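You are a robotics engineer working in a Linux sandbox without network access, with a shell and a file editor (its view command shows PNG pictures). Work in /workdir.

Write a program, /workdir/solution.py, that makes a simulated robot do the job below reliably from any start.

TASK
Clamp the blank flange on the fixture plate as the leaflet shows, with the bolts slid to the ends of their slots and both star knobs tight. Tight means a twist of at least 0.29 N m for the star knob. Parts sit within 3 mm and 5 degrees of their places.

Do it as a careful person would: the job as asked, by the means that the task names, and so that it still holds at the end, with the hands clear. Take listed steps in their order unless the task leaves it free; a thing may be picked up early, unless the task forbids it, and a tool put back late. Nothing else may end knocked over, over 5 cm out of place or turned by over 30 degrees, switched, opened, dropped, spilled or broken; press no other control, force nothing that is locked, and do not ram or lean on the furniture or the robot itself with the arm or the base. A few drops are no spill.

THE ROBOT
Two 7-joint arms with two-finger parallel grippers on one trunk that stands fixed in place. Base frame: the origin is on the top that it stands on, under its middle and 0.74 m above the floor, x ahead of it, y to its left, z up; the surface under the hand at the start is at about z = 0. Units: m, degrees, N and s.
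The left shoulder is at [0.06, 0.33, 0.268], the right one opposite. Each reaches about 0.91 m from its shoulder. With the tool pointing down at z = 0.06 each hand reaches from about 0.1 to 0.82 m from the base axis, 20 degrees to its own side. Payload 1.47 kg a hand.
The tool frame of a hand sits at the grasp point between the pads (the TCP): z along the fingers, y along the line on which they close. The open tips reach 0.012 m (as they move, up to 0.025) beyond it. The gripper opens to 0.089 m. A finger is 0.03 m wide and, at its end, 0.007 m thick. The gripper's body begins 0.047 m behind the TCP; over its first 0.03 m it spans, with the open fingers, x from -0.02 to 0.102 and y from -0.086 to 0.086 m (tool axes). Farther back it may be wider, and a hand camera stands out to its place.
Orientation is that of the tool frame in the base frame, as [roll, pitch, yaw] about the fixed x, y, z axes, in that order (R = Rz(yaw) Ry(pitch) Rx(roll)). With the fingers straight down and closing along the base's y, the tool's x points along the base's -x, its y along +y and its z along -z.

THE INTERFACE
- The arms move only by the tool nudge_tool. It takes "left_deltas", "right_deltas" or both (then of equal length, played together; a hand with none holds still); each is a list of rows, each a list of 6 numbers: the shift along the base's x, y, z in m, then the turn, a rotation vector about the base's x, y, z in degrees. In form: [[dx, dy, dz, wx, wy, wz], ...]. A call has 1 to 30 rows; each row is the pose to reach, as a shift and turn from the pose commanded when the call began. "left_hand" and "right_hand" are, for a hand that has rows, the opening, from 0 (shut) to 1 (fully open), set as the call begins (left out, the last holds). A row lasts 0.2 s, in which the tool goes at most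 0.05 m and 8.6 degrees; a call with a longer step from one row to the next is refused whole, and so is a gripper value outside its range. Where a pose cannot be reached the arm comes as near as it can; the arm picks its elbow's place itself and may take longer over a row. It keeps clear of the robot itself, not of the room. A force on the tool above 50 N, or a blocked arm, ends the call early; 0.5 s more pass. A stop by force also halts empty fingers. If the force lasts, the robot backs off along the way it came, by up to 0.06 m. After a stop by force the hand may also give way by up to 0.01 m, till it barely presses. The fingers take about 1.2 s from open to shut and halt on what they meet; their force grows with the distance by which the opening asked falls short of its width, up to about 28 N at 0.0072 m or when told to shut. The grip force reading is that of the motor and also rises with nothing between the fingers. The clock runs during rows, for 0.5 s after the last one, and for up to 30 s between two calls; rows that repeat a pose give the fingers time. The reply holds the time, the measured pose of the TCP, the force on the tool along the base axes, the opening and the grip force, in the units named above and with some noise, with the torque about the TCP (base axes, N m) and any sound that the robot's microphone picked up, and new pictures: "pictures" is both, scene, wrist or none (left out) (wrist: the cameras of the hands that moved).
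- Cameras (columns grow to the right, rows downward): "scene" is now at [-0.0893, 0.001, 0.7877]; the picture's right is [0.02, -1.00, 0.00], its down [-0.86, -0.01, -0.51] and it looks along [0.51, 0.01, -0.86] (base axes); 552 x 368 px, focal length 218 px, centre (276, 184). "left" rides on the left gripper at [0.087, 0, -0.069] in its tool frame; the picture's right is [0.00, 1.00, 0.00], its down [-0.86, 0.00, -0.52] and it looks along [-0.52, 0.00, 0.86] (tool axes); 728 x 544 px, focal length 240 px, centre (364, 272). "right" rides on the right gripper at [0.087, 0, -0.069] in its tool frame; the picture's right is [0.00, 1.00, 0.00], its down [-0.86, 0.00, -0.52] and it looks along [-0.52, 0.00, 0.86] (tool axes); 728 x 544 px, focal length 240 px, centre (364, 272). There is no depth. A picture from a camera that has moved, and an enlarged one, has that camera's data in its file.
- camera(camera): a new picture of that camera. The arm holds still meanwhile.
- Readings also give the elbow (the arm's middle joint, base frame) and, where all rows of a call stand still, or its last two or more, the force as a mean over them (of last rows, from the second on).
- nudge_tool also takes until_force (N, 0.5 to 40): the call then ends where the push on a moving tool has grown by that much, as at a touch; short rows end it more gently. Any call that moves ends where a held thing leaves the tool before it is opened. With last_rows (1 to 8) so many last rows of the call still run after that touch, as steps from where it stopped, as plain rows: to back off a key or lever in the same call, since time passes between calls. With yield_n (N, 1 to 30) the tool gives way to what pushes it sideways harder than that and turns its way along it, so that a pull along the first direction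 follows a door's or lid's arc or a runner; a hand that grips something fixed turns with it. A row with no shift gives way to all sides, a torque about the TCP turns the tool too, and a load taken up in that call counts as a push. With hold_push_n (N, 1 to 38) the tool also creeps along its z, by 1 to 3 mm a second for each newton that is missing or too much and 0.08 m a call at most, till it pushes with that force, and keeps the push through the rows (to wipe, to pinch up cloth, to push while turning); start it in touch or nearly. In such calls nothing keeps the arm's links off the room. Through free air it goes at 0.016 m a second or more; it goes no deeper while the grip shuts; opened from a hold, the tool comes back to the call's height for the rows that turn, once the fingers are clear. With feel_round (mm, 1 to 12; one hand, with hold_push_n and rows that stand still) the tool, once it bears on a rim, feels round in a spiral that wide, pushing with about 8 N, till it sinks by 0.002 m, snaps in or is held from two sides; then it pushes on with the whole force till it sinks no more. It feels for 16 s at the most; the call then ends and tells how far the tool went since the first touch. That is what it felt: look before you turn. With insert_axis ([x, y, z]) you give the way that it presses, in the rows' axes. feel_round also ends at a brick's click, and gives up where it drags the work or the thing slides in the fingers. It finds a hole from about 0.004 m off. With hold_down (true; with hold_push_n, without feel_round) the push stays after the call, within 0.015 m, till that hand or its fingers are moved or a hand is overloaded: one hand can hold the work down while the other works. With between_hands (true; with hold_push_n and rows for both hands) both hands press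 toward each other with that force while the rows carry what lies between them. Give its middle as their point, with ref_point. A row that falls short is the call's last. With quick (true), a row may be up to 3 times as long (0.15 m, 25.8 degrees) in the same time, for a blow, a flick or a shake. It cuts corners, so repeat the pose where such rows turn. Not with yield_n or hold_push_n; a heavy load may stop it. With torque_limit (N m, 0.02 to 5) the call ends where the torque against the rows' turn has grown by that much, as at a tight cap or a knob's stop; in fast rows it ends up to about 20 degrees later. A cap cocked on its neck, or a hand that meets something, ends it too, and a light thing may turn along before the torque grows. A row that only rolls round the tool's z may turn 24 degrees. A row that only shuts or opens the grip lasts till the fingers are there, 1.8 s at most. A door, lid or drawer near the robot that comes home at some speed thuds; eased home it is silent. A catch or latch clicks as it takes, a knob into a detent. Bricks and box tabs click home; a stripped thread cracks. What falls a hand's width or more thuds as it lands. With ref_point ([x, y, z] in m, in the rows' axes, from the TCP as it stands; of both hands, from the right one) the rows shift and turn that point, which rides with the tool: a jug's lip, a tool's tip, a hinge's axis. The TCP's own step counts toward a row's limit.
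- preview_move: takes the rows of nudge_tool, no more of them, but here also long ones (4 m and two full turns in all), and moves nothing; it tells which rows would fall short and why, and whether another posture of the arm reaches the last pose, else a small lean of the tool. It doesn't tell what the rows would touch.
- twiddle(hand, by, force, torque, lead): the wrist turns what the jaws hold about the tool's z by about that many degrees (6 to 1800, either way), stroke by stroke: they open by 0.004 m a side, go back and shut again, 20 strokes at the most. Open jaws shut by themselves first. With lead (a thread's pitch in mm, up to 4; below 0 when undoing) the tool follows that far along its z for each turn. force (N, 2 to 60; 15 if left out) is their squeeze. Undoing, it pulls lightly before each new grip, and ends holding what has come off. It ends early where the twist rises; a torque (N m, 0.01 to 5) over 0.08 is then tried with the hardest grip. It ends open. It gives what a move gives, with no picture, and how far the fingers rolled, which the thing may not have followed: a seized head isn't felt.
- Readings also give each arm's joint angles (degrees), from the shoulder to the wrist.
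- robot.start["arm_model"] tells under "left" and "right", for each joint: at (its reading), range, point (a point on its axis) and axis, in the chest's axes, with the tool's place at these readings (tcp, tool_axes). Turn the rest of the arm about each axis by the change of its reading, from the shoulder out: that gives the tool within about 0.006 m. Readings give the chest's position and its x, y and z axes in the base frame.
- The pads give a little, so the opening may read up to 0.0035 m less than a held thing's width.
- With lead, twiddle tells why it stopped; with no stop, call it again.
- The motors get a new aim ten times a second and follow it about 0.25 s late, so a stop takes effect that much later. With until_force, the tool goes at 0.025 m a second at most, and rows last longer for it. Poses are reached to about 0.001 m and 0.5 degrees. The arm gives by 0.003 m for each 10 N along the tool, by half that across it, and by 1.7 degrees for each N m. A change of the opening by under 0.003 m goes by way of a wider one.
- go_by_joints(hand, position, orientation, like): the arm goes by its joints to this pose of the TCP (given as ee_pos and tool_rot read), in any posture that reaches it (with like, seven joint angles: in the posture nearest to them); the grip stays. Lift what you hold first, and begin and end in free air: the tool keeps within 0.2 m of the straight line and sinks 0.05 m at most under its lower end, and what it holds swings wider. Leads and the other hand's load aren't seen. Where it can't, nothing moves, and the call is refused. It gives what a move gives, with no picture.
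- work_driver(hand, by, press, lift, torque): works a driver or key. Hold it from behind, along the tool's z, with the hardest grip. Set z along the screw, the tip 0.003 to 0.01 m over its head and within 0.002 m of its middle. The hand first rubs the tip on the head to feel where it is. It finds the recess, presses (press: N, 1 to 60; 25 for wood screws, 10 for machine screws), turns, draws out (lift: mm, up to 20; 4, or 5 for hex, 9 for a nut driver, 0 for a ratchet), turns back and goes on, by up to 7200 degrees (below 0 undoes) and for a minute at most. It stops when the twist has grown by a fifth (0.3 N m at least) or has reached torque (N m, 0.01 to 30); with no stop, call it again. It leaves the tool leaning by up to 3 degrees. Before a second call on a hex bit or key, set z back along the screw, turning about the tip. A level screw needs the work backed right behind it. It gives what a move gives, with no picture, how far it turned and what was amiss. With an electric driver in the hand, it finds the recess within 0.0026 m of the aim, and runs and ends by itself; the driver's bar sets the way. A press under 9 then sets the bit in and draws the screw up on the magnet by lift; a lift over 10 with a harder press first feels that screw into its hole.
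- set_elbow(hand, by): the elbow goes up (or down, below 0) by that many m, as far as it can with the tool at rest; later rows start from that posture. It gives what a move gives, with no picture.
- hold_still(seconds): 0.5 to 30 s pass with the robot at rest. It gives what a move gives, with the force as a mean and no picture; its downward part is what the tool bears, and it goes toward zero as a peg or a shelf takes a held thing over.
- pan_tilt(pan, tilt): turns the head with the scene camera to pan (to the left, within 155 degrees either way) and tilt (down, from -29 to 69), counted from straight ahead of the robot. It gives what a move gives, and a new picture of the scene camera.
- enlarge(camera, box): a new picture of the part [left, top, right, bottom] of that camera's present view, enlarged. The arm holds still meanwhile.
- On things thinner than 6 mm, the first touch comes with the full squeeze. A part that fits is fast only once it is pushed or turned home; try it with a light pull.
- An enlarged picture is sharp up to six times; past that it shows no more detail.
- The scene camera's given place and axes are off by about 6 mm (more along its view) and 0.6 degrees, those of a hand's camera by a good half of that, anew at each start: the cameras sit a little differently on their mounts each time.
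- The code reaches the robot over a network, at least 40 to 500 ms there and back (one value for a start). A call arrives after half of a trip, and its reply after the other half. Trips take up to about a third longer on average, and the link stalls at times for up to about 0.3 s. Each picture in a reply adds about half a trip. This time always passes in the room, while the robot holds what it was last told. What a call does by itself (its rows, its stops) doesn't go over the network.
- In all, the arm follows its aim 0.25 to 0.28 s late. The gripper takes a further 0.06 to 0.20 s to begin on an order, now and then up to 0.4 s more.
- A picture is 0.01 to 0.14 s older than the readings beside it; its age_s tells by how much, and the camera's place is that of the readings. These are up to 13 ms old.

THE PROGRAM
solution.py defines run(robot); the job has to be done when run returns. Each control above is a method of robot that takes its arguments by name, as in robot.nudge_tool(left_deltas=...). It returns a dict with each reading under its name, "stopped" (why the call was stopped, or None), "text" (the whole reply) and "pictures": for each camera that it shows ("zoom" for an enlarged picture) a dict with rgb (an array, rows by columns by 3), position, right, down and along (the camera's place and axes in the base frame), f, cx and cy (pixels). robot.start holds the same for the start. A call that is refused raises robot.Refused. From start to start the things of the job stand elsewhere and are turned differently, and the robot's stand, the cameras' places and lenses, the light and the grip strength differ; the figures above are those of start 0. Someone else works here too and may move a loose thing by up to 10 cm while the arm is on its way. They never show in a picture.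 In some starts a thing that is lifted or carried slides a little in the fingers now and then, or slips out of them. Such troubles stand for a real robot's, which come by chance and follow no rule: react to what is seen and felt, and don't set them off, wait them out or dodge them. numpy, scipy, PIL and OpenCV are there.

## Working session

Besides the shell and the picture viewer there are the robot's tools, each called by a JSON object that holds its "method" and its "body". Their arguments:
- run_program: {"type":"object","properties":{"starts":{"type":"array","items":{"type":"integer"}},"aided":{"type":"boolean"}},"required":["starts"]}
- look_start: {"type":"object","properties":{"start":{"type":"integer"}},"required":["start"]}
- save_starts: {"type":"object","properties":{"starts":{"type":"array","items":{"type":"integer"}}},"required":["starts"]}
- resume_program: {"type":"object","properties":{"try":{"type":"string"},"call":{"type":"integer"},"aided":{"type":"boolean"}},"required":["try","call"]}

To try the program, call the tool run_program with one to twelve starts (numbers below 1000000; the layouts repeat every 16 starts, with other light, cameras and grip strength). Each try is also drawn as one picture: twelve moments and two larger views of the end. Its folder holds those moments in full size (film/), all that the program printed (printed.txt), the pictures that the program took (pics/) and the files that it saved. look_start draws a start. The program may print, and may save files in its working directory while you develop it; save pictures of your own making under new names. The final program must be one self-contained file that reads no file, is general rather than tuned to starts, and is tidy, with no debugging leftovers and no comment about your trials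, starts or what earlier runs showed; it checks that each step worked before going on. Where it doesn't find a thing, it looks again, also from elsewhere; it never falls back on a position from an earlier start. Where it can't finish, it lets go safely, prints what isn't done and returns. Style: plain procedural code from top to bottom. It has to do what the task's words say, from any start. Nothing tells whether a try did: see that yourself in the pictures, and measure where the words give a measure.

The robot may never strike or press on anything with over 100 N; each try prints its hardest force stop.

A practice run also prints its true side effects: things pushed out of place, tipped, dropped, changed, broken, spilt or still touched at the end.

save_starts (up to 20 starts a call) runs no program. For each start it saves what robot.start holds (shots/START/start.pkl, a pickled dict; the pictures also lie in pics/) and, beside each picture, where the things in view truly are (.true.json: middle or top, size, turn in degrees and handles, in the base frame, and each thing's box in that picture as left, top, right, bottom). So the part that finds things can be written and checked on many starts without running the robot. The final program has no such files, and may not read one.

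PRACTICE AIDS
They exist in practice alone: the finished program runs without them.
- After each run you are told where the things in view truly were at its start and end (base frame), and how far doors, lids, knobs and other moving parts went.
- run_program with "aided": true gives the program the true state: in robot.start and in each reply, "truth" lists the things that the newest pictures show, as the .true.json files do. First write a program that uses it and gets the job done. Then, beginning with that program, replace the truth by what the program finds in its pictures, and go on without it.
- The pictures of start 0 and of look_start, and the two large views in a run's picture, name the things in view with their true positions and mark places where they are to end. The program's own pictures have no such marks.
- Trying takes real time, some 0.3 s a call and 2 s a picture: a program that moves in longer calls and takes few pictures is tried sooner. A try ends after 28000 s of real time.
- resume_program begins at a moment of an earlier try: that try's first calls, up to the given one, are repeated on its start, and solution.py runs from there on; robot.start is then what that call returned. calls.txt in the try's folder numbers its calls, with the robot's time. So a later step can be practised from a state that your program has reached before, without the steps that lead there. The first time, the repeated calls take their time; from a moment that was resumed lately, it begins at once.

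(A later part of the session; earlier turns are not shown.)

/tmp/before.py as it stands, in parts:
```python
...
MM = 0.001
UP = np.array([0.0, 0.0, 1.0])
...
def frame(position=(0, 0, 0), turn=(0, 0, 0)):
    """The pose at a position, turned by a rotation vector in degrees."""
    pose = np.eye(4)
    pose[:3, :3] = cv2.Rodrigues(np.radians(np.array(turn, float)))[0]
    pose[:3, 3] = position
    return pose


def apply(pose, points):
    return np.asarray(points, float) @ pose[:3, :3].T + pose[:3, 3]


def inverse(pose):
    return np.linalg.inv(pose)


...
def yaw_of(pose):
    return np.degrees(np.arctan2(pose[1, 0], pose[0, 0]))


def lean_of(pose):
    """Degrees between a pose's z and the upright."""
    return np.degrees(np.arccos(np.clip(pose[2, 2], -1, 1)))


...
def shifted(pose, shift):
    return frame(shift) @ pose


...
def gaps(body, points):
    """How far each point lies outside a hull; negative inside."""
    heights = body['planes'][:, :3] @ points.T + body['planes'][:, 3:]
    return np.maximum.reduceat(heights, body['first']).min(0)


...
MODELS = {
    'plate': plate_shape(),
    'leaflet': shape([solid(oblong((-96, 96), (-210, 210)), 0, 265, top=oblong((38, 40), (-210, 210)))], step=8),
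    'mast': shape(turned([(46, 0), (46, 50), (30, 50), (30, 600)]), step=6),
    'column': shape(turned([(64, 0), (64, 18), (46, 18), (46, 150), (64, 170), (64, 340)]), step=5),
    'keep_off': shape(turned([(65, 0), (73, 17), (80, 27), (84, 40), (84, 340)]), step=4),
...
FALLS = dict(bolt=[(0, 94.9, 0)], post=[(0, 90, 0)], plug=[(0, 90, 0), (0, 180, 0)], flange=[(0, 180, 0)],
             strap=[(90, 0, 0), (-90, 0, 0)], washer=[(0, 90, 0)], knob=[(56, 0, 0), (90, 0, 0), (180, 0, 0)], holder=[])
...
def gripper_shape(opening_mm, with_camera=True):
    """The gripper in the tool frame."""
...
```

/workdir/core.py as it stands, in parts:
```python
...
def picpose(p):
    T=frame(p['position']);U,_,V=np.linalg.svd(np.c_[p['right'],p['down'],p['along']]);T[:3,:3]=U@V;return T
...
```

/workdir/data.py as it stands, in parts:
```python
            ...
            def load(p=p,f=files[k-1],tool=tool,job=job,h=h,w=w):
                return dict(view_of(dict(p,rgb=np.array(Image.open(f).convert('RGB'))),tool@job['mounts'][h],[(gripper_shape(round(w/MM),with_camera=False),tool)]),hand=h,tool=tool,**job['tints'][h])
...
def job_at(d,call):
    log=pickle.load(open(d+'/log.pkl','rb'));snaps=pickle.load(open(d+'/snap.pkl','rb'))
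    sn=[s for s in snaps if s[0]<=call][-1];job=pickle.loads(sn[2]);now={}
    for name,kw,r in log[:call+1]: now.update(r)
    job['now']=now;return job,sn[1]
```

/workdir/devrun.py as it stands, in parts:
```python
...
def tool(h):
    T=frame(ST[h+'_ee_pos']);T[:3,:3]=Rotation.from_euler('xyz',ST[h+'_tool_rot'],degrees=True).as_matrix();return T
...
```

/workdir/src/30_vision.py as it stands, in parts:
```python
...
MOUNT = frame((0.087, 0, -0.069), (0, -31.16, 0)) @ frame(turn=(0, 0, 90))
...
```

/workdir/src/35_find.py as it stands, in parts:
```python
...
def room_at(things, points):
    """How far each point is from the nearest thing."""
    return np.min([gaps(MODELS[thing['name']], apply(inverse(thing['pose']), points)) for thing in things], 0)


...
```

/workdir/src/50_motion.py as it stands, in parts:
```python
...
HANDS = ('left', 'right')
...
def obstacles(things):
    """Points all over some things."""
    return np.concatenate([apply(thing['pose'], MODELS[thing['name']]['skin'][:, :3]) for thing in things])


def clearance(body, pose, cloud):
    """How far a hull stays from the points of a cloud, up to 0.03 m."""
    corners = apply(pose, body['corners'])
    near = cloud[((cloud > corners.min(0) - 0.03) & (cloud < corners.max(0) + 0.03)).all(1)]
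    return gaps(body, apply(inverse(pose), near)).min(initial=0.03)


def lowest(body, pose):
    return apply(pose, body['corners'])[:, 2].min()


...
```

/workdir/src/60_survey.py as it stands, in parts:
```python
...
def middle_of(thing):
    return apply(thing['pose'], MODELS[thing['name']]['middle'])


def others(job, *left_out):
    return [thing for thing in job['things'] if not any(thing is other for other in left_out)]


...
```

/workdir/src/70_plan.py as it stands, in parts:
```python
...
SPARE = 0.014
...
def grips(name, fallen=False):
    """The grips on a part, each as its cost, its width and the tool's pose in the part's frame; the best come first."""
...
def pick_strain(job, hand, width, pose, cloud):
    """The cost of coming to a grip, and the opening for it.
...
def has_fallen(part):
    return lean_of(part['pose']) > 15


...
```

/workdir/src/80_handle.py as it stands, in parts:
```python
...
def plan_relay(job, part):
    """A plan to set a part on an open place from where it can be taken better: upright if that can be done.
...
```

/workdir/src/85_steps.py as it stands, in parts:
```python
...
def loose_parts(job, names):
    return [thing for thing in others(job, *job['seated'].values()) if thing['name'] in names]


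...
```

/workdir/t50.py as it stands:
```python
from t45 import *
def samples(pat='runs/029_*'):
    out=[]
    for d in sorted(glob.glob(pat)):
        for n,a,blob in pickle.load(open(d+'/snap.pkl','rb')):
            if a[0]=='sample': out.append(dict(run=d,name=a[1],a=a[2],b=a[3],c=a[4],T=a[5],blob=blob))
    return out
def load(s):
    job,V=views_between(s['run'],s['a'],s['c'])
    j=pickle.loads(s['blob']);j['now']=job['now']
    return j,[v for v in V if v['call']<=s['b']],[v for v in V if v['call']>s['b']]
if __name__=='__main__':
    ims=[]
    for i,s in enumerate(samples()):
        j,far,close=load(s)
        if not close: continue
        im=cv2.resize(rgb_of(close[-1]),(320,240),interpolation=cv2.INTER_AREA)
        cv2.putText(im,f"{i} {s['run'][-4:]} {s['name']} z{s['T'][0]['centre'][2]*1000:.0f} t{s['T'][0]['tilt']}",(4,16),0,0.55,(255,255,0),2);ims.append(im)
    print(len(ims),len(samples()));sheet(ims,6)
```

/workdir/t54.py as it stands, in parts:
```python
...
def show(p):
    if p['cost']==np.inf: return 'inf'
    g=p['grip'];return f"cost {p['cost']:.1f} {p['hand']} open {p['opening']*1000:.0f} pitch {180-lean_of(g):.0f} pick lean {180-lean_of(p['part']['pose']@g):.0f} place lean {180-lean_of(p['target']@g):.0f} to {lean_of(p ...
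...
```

View /workdir/pics/a.png

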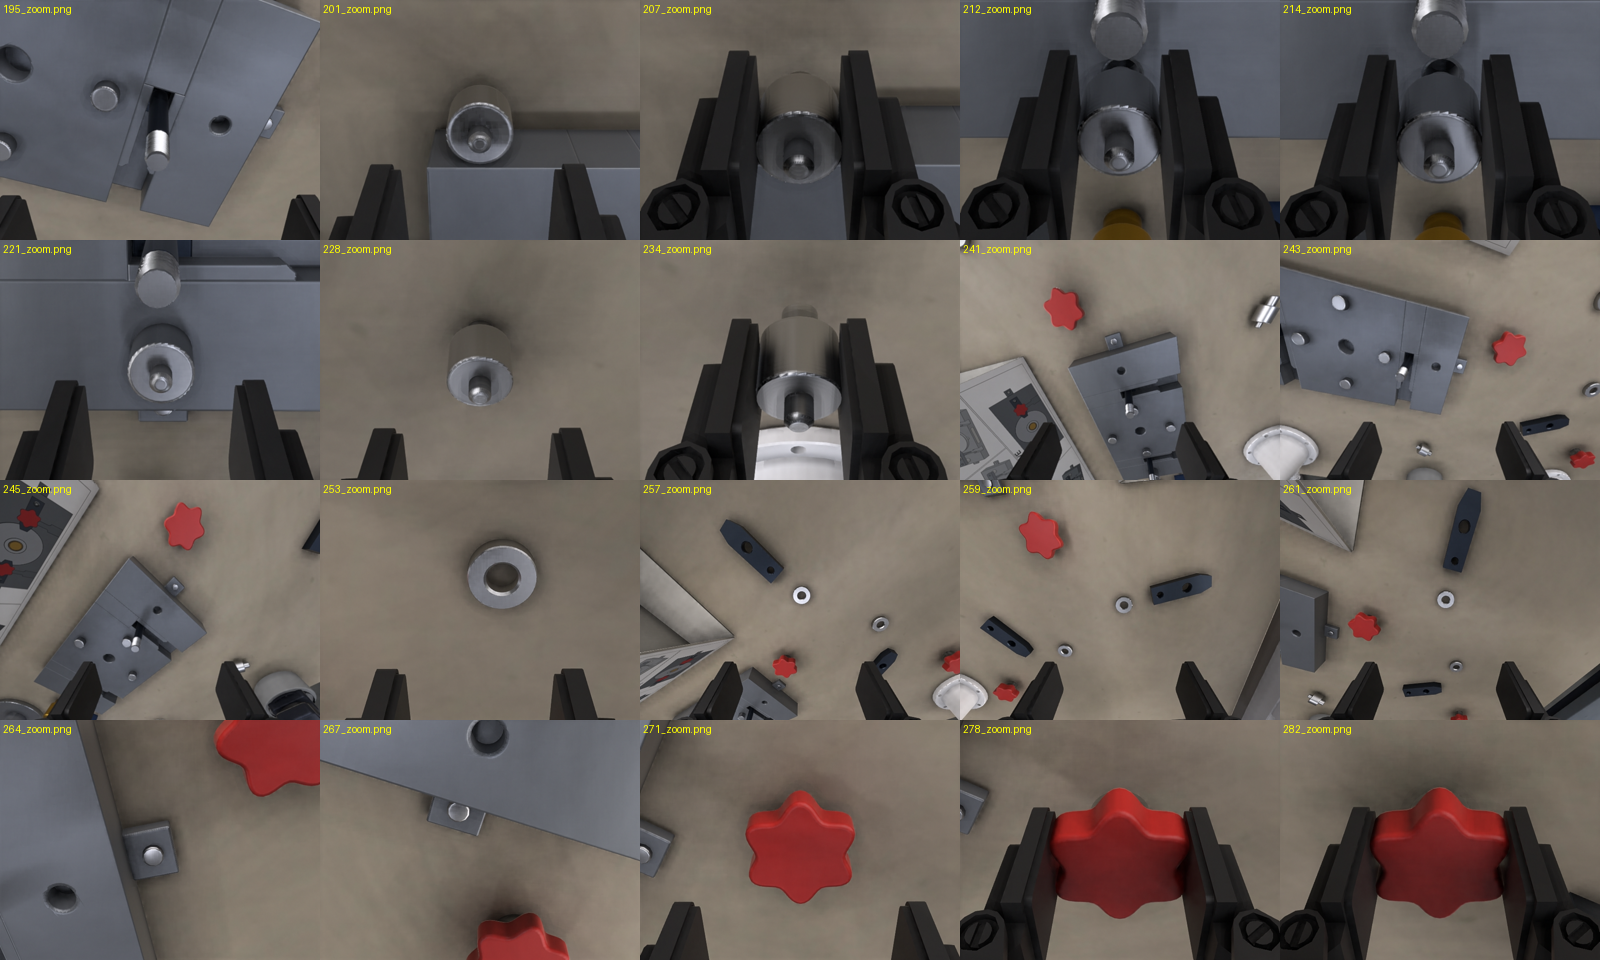

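View /workdir/pics/b.png

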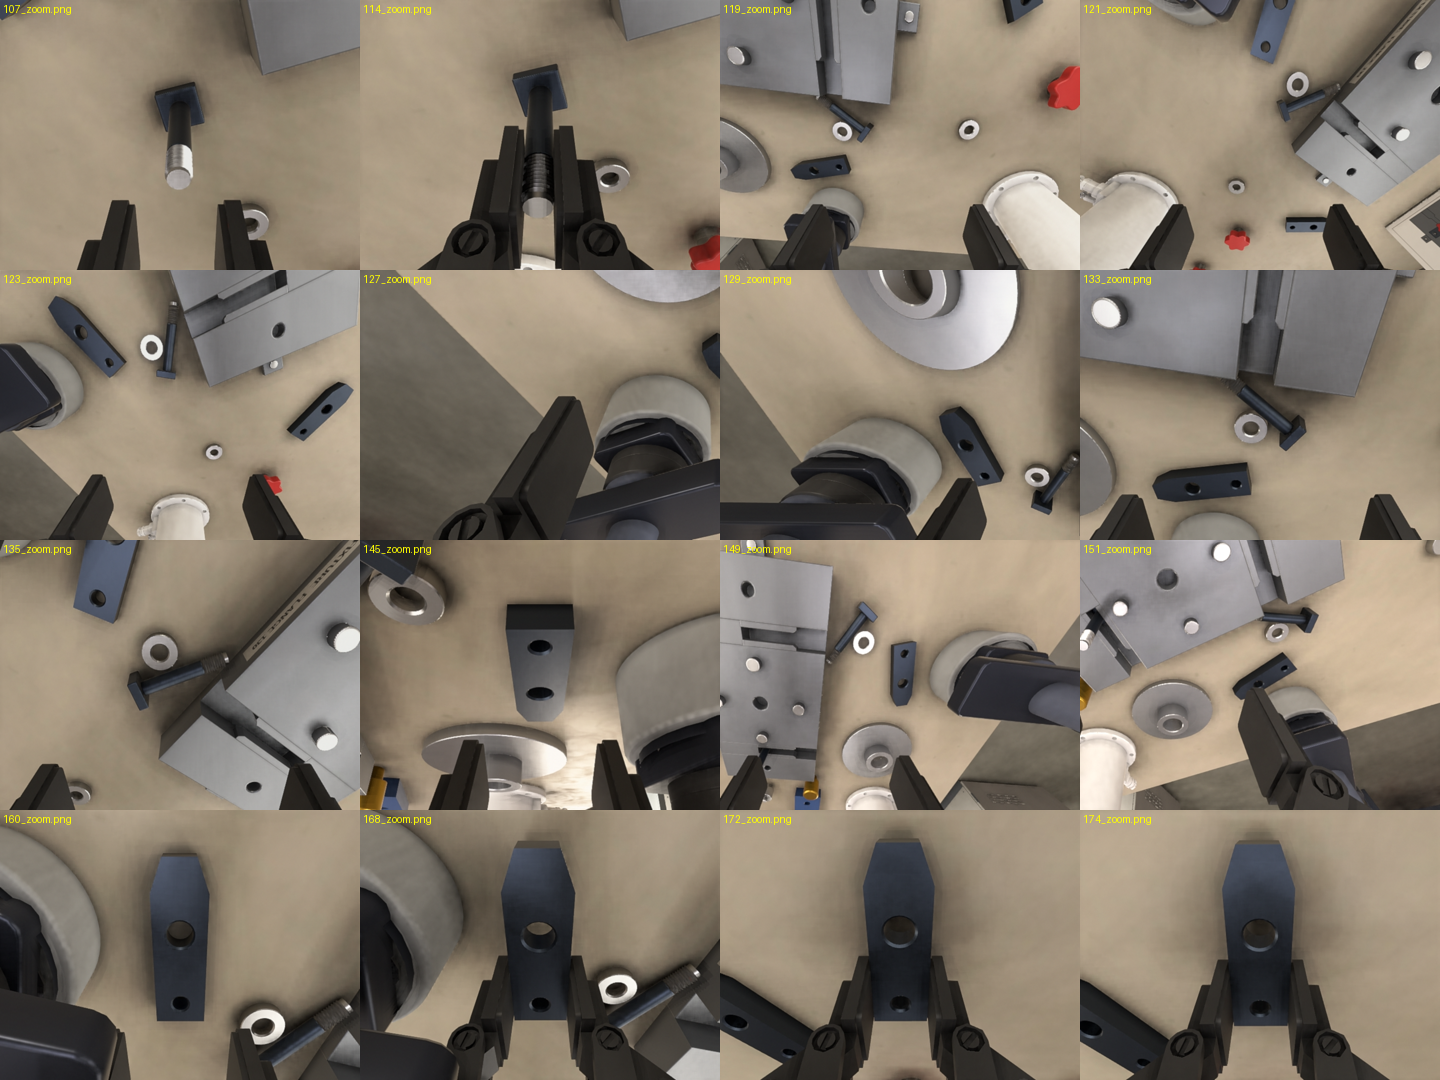

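```bash
cd /workdir; cat > t61.py <<'EOF'
from data import *
from t54 import show
def lying(name,xy,axis_yaw,k=0):
    m=MODELS[name];p=frame(turn=UP*axis_yaw)@frame(turn=FALLS[name][k])@frame(-m['middle'])
    return shifted(p,np.r_[xy,-lowest(m,p)])
def job_of(d,step):
    snaps=pickle.load(open(d+'/snap.pkl','rb'));n=[s[0] for s in snaps if s[1]==step][0]
    return job_at(d,n)[0]
if __name__=='__main__':
    job=job_of('runs/032_start4001',('bolt',-1))
    b=loose_parts(job,['bolt'])[0];b['pose']=lying('bolt',(0.179,-0.024),58)
    w=min(loose_parts(job,['washer']),key=lambda t:np.linalg.norm(middle_of(t)-middle_of(b)))
    print('gap',room_at(others(job,b),obstacles([b])).min(),room_at([w],obstacles([b])).min())
    for p in (b,w):
        t=time.time();print(p['name'],show(plan_relay(job,p)),time.time()-t)
    cloud=obstacles(job['things'])
    for name,part in (('bolt',b),('washer',w)):
        n=0
        for cost,width,grip in grips(name,has_fallen(part)):
            pose=part['pose']@grip
            if pose[2,2]>-0.45 or abs(pose[2,1])>0.52 or lowest(gripper_shape(round((width+SPARE)/MM)),pose)<0.0018: continue
            r=[clearance(gripper_shape(round((width+e)/MM)),pose,obstacles(others(job,part))) for e in (SPARE,0.006)]
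            if max(r)>0.001 and n<12:
                n+=1;print(name,round(cost,1),np.round(r,4),f'lean {180-lean_of(pose):.0f} yaw {yaw_of(pose):.0f}',[pick_strain(job,h,width,pose,cloud) for h in HANDS])
EOF
OMP_NUM_THREADS=1 python3 t61.py
python3 - <<'EOF'
from PIL import Image,ImageDraw
import glob
def sheet(files,name,cols,w):
    ims=[]
    for f in files:
        im=Image.open(f).convert('RGB');im=im.resize((w,w*3//4));ImageDraw.Draw(im).text((3,3),f.split('/')[-1],fill=(255,255,0));ims.append(im)
    S=Image.new('RGB',(w*cols,w*3//4*((len(ims)+cols-1)//cols)))
    for i,im in enumerate(ims): S.paste(im,(i%cols*w,i//cols*(w*3//4)))
    S.save(name)
F=sorted(glob.glob('runs/034_start5015/pics/*zoom.png'));print(len(F))
sheet(F[16:72],'pics/a.png',8,220)
EOF
```

```text
gap 0.0013429284104693323 0.002723838339376023
bolt inf 7.813680410385132
washer cost 10.2 right open 42 pitch 0 pick lean 0 place lean 0 to 0 tcp [-9.  5. 27.] 6.4118897914886475
bolt 15.3 [0.0019 0.0026] lean 16 yaw 58 [(inf, 0.0177), (inf, 0.0177)]
bolt 15.3 [0.0019 0.0026] lean 16 yaw -122 [(inf, 0.0177), (inf, 0.0177)]
bolt 16.8 [0.0033 0.0034] lean 16 yaw 58 [(inf, 0.0177), (inf, 0.0177)]
bolt 16.8 [0.0033 0.0034] lean 16 yaw -122 [(inf, 0.0177), (inf, 0.0177)]
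washer 1.4 [-0.0002  0.0015] lean 0 yaw 120 [(inf, 0.033800000000000004), (inf, 0.033800000000000004)]
washer 1.4 [0.0017 0.0042] lean 0 yaw 135 [(inf, 0.033800000000000004), (inf, 0.033800000000000004)]
washer 1.4 [0.004  0.0042] lean 0 yaw 150 [(np.float64(2.4457080702001623), 0.041800000000000004), (np.float64(2.25272377196087), 0.041800000000000004)]
washer 1.4 [-0.0002  0.0015] lean 0 yaw -60 [(inf, 0.033800000000000004), (inf, 0.033800000000000004)]
washer 1.4 [0.0017 0.0042] lean 0 yaw -45 [(inf, 0.033800000000000004), (inf, 0.033800000000000004)]
washer 1.4 [0.004  0.0042] lean 0 yaw -30 [(np.float64(2.1537777579575224), 0.041800000000000004), (np.float64(2.346762056196815), 0.041800000000000004)]
washer 2.9 [-0.0002  0.0015] lean 0 yaw 120 [(inf, 0.033800000000000004), (inf, 0.033800000000000004)]
washer 2.9 [0.0017 0.0042] lean 0 yaw 135 [(inf, 0.033800000000000004), (inf, 0.033800000000000004)]
washer 2.9 [0.004  0.0042] lean 0 yaw 150 [(np.float64(2.4457080671944085), 0.041800000000000004), (np.float64(2.2527237700036005), 0.041800000000000004)]
washer 2.9 [-0.0002  0.0015] lean 0 yaw -60 [(inf, 0.033800000000000004), (inf, 0.033800000000000004)]
washer 2.9 [0.0017 0.0042] lean 0 yaw -45 [(inf, 0.033800000000000004), (inf, 0.033800000000000004)]
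washer 2.9 [0.004  0.0042] lean 0 yaw -30 [(np.float64(2.1537777609632762), 0.041800000000000004), (np.float64(2.3467620581540847), 0.041800000000000004)]
98
```

View /workdir/pics/a.png

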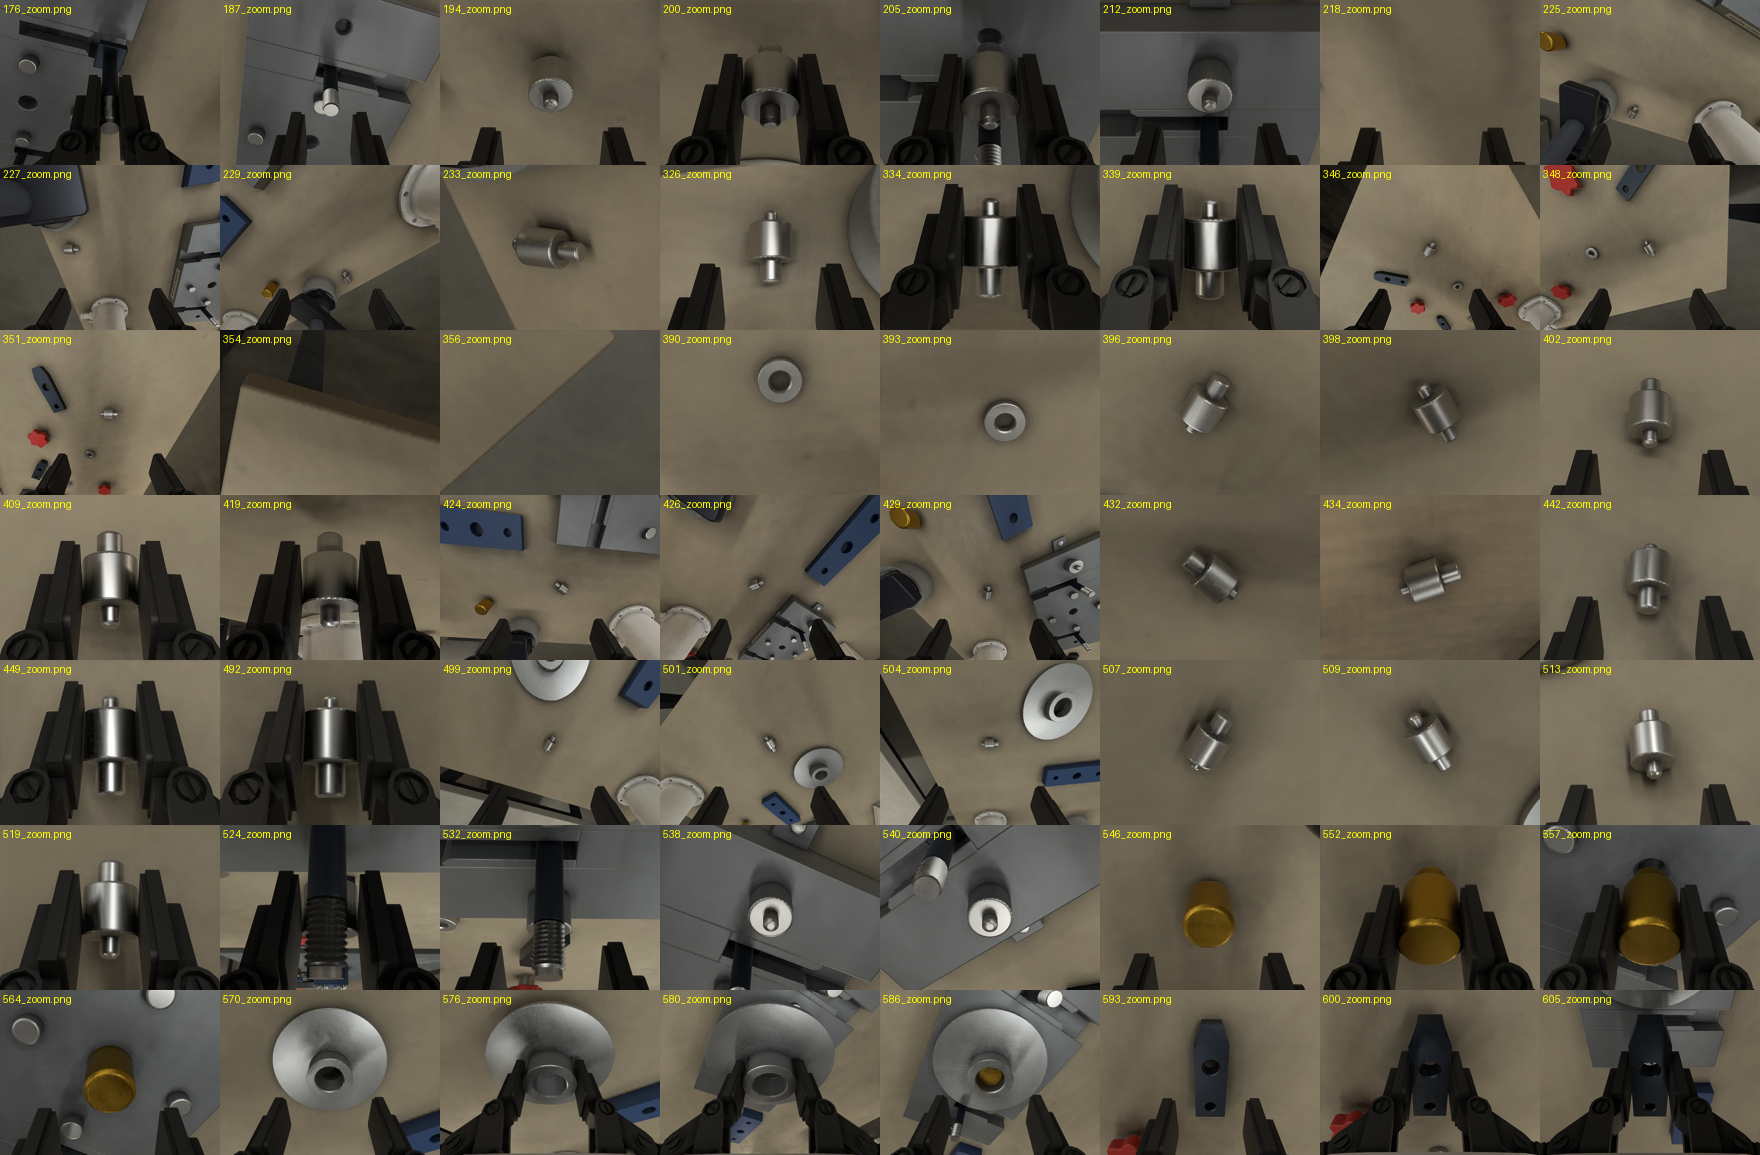

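```bash
cd /workdir; cat > sh.py <<'EOF'
from PIL import Image,ImageDraw
import glob,sys
def sheet(files,name,cols,w):
    ims=[]
    for f in files:
        im=Image.open(f).convert('RGB');im=im.resize((w,w*3//4));ImageDraw.Draw(im).text((3,3),f.split('/')[-1],fill=(255,255,0));ims.append(im)
    S=Image.new('RGB',(w*cols,w*3//4*((len(ims)+cols-1)//cols)))
    for i,im in enumerate(ims): S.paste(im,(i%cols*w,i//cols*(w*3//4)))
    S.save(name)
if __name__=='__main__':
    F=sorted(glob.glob(sys.argv[1]+'/pics/*zoom.png'),key=lambda f:int(f.split('/')[-1].split('_')[0]))
    sheet(F[int(sys.argv[2]):int(sys.argv[3])],'pics/a.png',int(sys.argv[4]),int(sys.argv[5]))
EOF
python3 sh.py runs/034_start5015 0 24 6 290; sort -k3,3 /tmp/o0.txt /tmp/o1.txt | awk '{print $4,$5,"true",$8,"->",$10,$11}' | sort | awk '{k=$1" "$2" "($4=="None"?"false":"true"); a[k]=a[k]" "$7} END{for(k in a)print k":"a[k]}' | sort
```

```text
knob 0 true: 1.54 1.56 1.56 1.60 1.61 1.62 1.62 1.62 1.64 1.68 1.09 1.10 1.14 1.15 1.15 1.16 1.18 1.18 1.22 1.25 1.25
knob 180 true: 1.54 1.54 1.57 1.60 1.62 1.63 1.64 1.65 1.66 1.67
knob 56 true: 0.88 1.09 1.10 1.14 1.14 1.15 1.15 1.15 1.17 1.17 1.17 1.18 1.19 1.22 1.23
knob 58 true: 1.18 0.89 0.93
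knob 90 true: 0.79 0.83 0.85 0.90
plug 0 true: 0.86
plug 90 true: 0.89 0.96 0.96 1.01 1.02 1.06 1.08 1.19
post 0 false: 0.04 0.34 0.53 0.57
post 0 true: 1.07 1.39 1.06 1.12
post 90 false: 0.41
post 90 true: 0.00 0.80 0.82 0.88 1.13 1.15 1.16 1.65
strap 0 true: 1.09 1.18
strap 90 true: 0.63 1.03 1.17
washer 0 true: 1.46
washer 90 false: 0.01 0.09 0.17 0.23 0.24 0.29 0.30 0.31 0.31 0.33 0.38 0.46 0.47 0.48 0.48 0.53 0.54 0.61
```

View /workdir/pics/a.png

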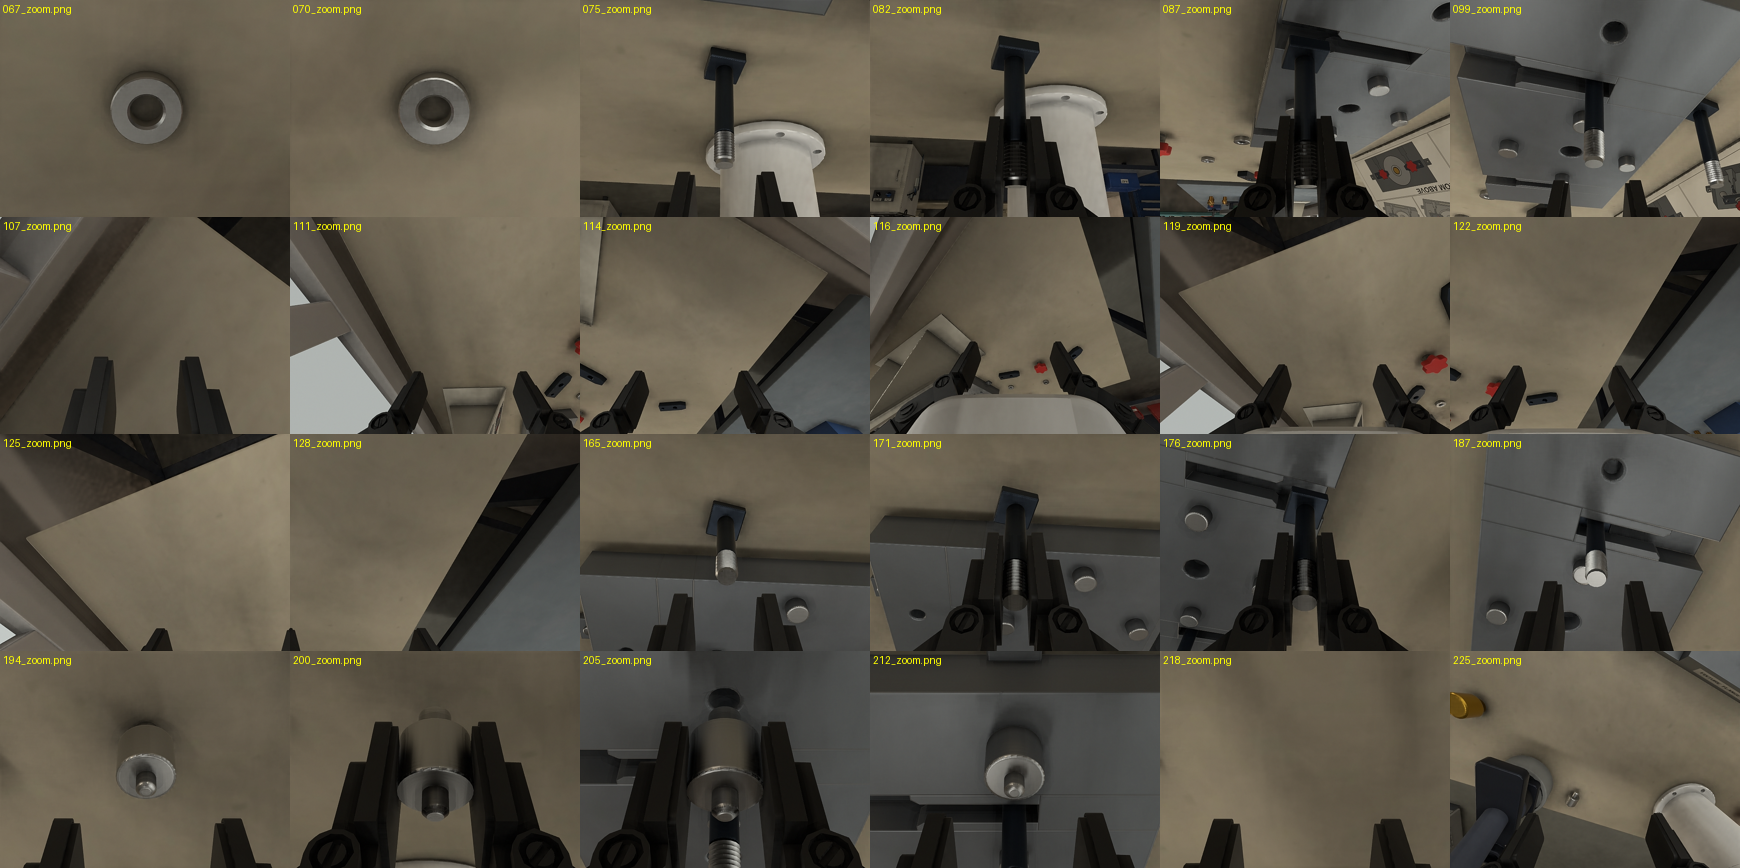

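```bash
cd /workdir; cat > t62.py <<'EOF'
from core import *
from PIL import ImageDraw
d=sys.argv[1];P=np.array([float(x) for x in sys.argv[2:5]]);ims=[]
for f in sorted(glob.glob(d+'/pics/*.png'),key=lambda f:int(f.split('/')[-1].split('_')[0])):
    n=int(f.split('/')[-1].split('_')[0])
    if n>int(sys.argv[5]): break
    j=json.load(open(f[:-4]+'.json'));j=j.get('camera',j) if 'position' not in j else j
    if not ims and n==0: print(list(j))
    im=Image.open(f).convert('RGB');T=picpose(j);l=apply(inverse(T),P)
    ff=j.get('f',j.get('focal_px'));u=l[:2]/l[2]*ff+(j['cx'],j['cy'])
    if l[2]<0.02 or not(10<u[0]<im.width-10 and 10<u[1]<im.height-10): continue
    r=0.1*ff/l[2];c=im.crop((int(u[0]-r),int(u[1]-r),int(u[0]+r),int(u[1]+r))).resize((200,200),Image.BICUBIC)
    ImageDraw.Draw(c).text((3,3),f.split('/')[-1],fill=(255,255,0));ims.append(np.array(c))
sheet(ims,8,'pics/a.png')
EOF
python3 t62.py runs/034_start5015 0.089 -0.107 0.02 230; sed -n 60,185p runs/034_start5015/calls.txt | awk '{printf "%s %s %s | ", $1,$2,$4} END{print ""}'
```

```text
['position', 'right', 'down', 'along', 'f', 'cx', 'cy', 'age_s']
60 160.4 enlarge | 61 162.6 nudge_tool | 62 164.6 nudge_tool | 63 165.7 nudge_tool | 64 167.3 nudge_tool | 65 169.9 nudge_tool | 66 170.2 enlarge | 67 172.7 go_by_joints | 68 174.4 go_by_joints | 69 175.6 go_by_joints | 70 175.8 enlarge | 71 178.0 nudge_tool | 72 179.0 nudge_tool | 73 184.6 nudge_tool | 74 185.5 nudge_tool | 75 187.9 nudge_tool | 76 190.2 nudge_tool | 77 192.9 nudge_tool | 78 194.2 nudge_tool | 79 196.0 nudge_tool | 80 196.2 enlarge | 81 200.5 nudge_tool | 82 202.8 go_by_joints | 83 205.4 go_by_joints | 84 208.0 go_by_joints | 85 210.1 go_by_joints | 86 210.3 preview_move | 87 210.6 enlarge | 88 212.1 go_by_joints | 89 214.1 nudge_tool |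 90 215.8 go_by_joints | 91 216.0 enlarge | 92 219.5 go_by_joints | 93 219.7 enlarge | 94 222.0 go_by_joints | 95 222.2 enlarge | 96 225.9 nudge_tool | 97 228.2 go_by_joints | 98 228.4 enlarge | 99 231.9 go_by_joints | 100 232.2 enlarge | 101 237.6 nudge_tool | 102 240.9 go_by_joints | 103 241.2 enlarge | 104 244.6 go_by_joints | 105 244.9 enlarge | 106 248.0 go_by_joints | 107 251.3 go_by_joints | 108 253.8 go_by_joints | 109 254.1 camera | 110 256.9 go_by_joints | 111 257.1 camera | 112 259.2 go_by_joints | 113 259.5 camera | 114 261.8 go_by_joints | 115 262.0 camera | 116 265.0 go_by_joints | 117 265.2 camera | 118 267.4 go_by_joints | 119 267.7 camera | 120 270.6 go_by_joints | 121 273.7 go_by_joints | 122 276.5 go_by_joints | 123 278.9 go_by_joints | 124 279.1 camera | 125 281.9 go_by_joints | 126 282.1 camera | 127 284.2 go_by_joints | 128 284.5 camera | 129 286.7 go_by_joints | 130 287.0 camera | 131 289.9 go_by_joints | 132 290.2 camera | 133 292.4 go_by_joints | 134 292.7 camera | 135 314.8 nudge_tool | 136 317.6 go_by_joints | 137 317.8 preview_move | 138 318.1 enlarge | 139 321.1 nudge_tool | 140 323.1 nudge_tool | 141 324.2 nudge_tool | 142 325.6 nudge_tool | 143 328.1 nudge_tool | 144 328.4 enlarge | 145 330.5 go_by_joints | 146 332.6 go_by_joints | 147 333.8 go_by_joints | 148 334.1 enlarge | 149 336.0 nudge_tool | 150 336.9 nudge_tool | 151 342.3 nudge_tool | 152 343.3 nudge_tool | 153 345.6 nudge_tool | 154 348.0 nudge_tool | 155 350.7 nudge_tool | 156 352.0 nudge_tool | 157 353.8 nudge_tool | 158 354.0 enlarge | 159 368.4 go_by_joints | 160 369.7 nudge_tool | 161 372.4 go_by_joints | 162 373.6 go_by_joints | 163 373.8 preview_move | 164 374.0 enlarge | 165 376.2 nudge_tool | 166 378.2 nudge_tool | 167 379.5 nudge_tool | 168 381.1 nudge_tool | 169 383.7 nudge_tool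 | 170 383.9 enlarge | 171 386.4 go_by_joints | 172 388.3 go_by_joints | 173 389.4 go_by_joints | 174 389.7 enlarge | 175 391.7 nudge_tool | 176 392.6 nudge_tool | 177 394.5 nudge_tool | 178 397.7 nudge_tool | 179 399.1 nudge_tool | 180 400.8 nudge_tool | 181 401.1 enlarge | 182 408.9 nudge_tool | 183 411.0 go_by_joints | 184 412.0 go_by_joints | 185 412.3 preview_move | 
```

View /workdir/pics/a.png

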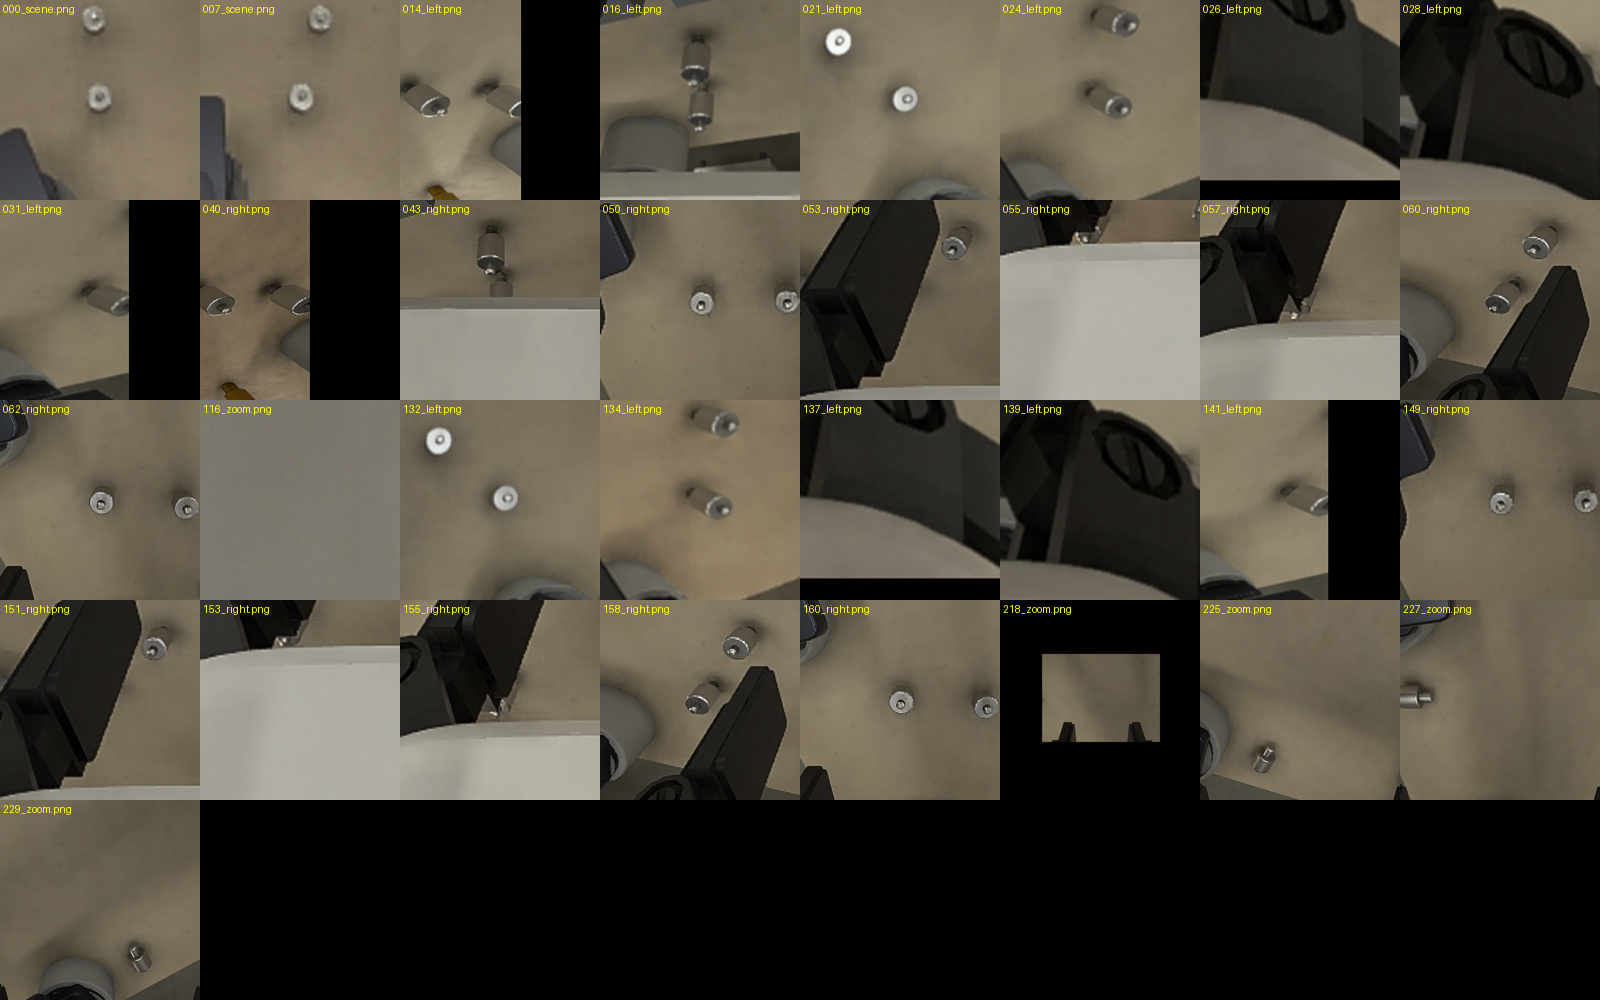

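```bash
cd /workdir; ls runs/034_start5015/film; cat > t63.py <<'EOF'
from core import *
d='runs/034_start5015'
post=frame((0.089,-0.107,0));cloud=obstacles([dict(name='post',pose=post)])
for n in (165,171,176,187,194,200,205,212,218):
    j=json.load(open(f'{d}/pics/{n}_zoom.json'));tool=picpose(j)@inverse(MOUNT)
    print(n,tool[:3,3],f'lean {180-lean_of(tool):.0f} yaw {yaw_of(tool):.0f}',round(clearance(gripper_shape(38),tool,cloud),3),round(gaps(gripper_shape(38),apply(inverse(tool),cloud)).min(),3))
EOF
python3 t63.py; grep -h "plan_step\|=====" runs/032_start4007/debug.txt | head -12 | cut -c1-150; cat runs/034_start5015/printed.txt
```

```text
00_0s.png
01_49s.png
02_87s.png
03_196s.png
04_274s.png
05_390s.png
06_564s.png
07_779s.png
08_1012s.png
09_1260s.png
10_1473s.png
11_1713s.png
165 [ 0.4456 -0.1748  0.1351] lean 0 yaw 3 0.03 0.283
171 [ 0.4464 -0.1766  0.1006] lean 0 yaw 4 0.03 0.283
176 [ 0.2723 -0.3165  0.1166] lean 0 yaw -75 0.03 0.181
187 [ 0.3417 -0.317   0.1373] lean 0 yaw -75 0.03 0.199
194 [ 0.1749 -0.1224  0.1012] lean 10 yaw 61 0.03 0.048
200 [ 0.1726 -0.1291  0.0658] lean 10 yaw 62 0.03 0.041
205 [ 0.3399 -0.0985  0.084 ] lean 10 yaw 90 0.03 0.176
212 [ 0.34   -0.0955  0.1136] lean 10 yaw 90 0.03 0.177
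218 [ 0.0939 -0.0943  0.1015] lean 10 yaw 73 0.03 0.039
[56] ===== bolt 1 t 139.3
[56] plan_step right cost 0.6 relay None open 0.026 at [ 0.4463 -0.1764  0.    ] pitch 0 yaw 75
[80] ===== bolt -1 t 202.2
[80] plan_step right cost 4.3 relay None open 0.026 at [ 0.1873 -0.2689  0.    ] pitch 30 yaw -75
[107] ===== post 1 t 262.6
[107] plan_step right cost 2.2 relay None open 0.038 at [ 0.1691 -0.134  -0.    ] pitch 10 yaw 90
[130] ===== post -1 t 315.5
[130] plan_step right cost 2.3 relay None open 0.038 at [ 0.0889 -0.1071 -0.    ] pitch 10 yaw -45
[152] ===== plug 1 t 362.7
[152] plan_step left cost 3.0 relay None open 0.043 at [ 0.1007  0.0902 -0.    ] pitch 10 yaw -60
[177] ===== flange 1 t 432.5
[177] plan_step left cost 1.3 relay None open 0.062 at [0.4368 0.1505 0.    ] pitch 0 yaw -60
the bolt is not where it was; trying again
the post is not where it was; trying again
the left arm does not reach the post; trying again
the right arm does not reach the post; trying again
the left arm does not reach the post; trying again
the post does not go into its place; trying again
the post is not where it was; trying again
The flange is clamped and both knobs are tight.
```

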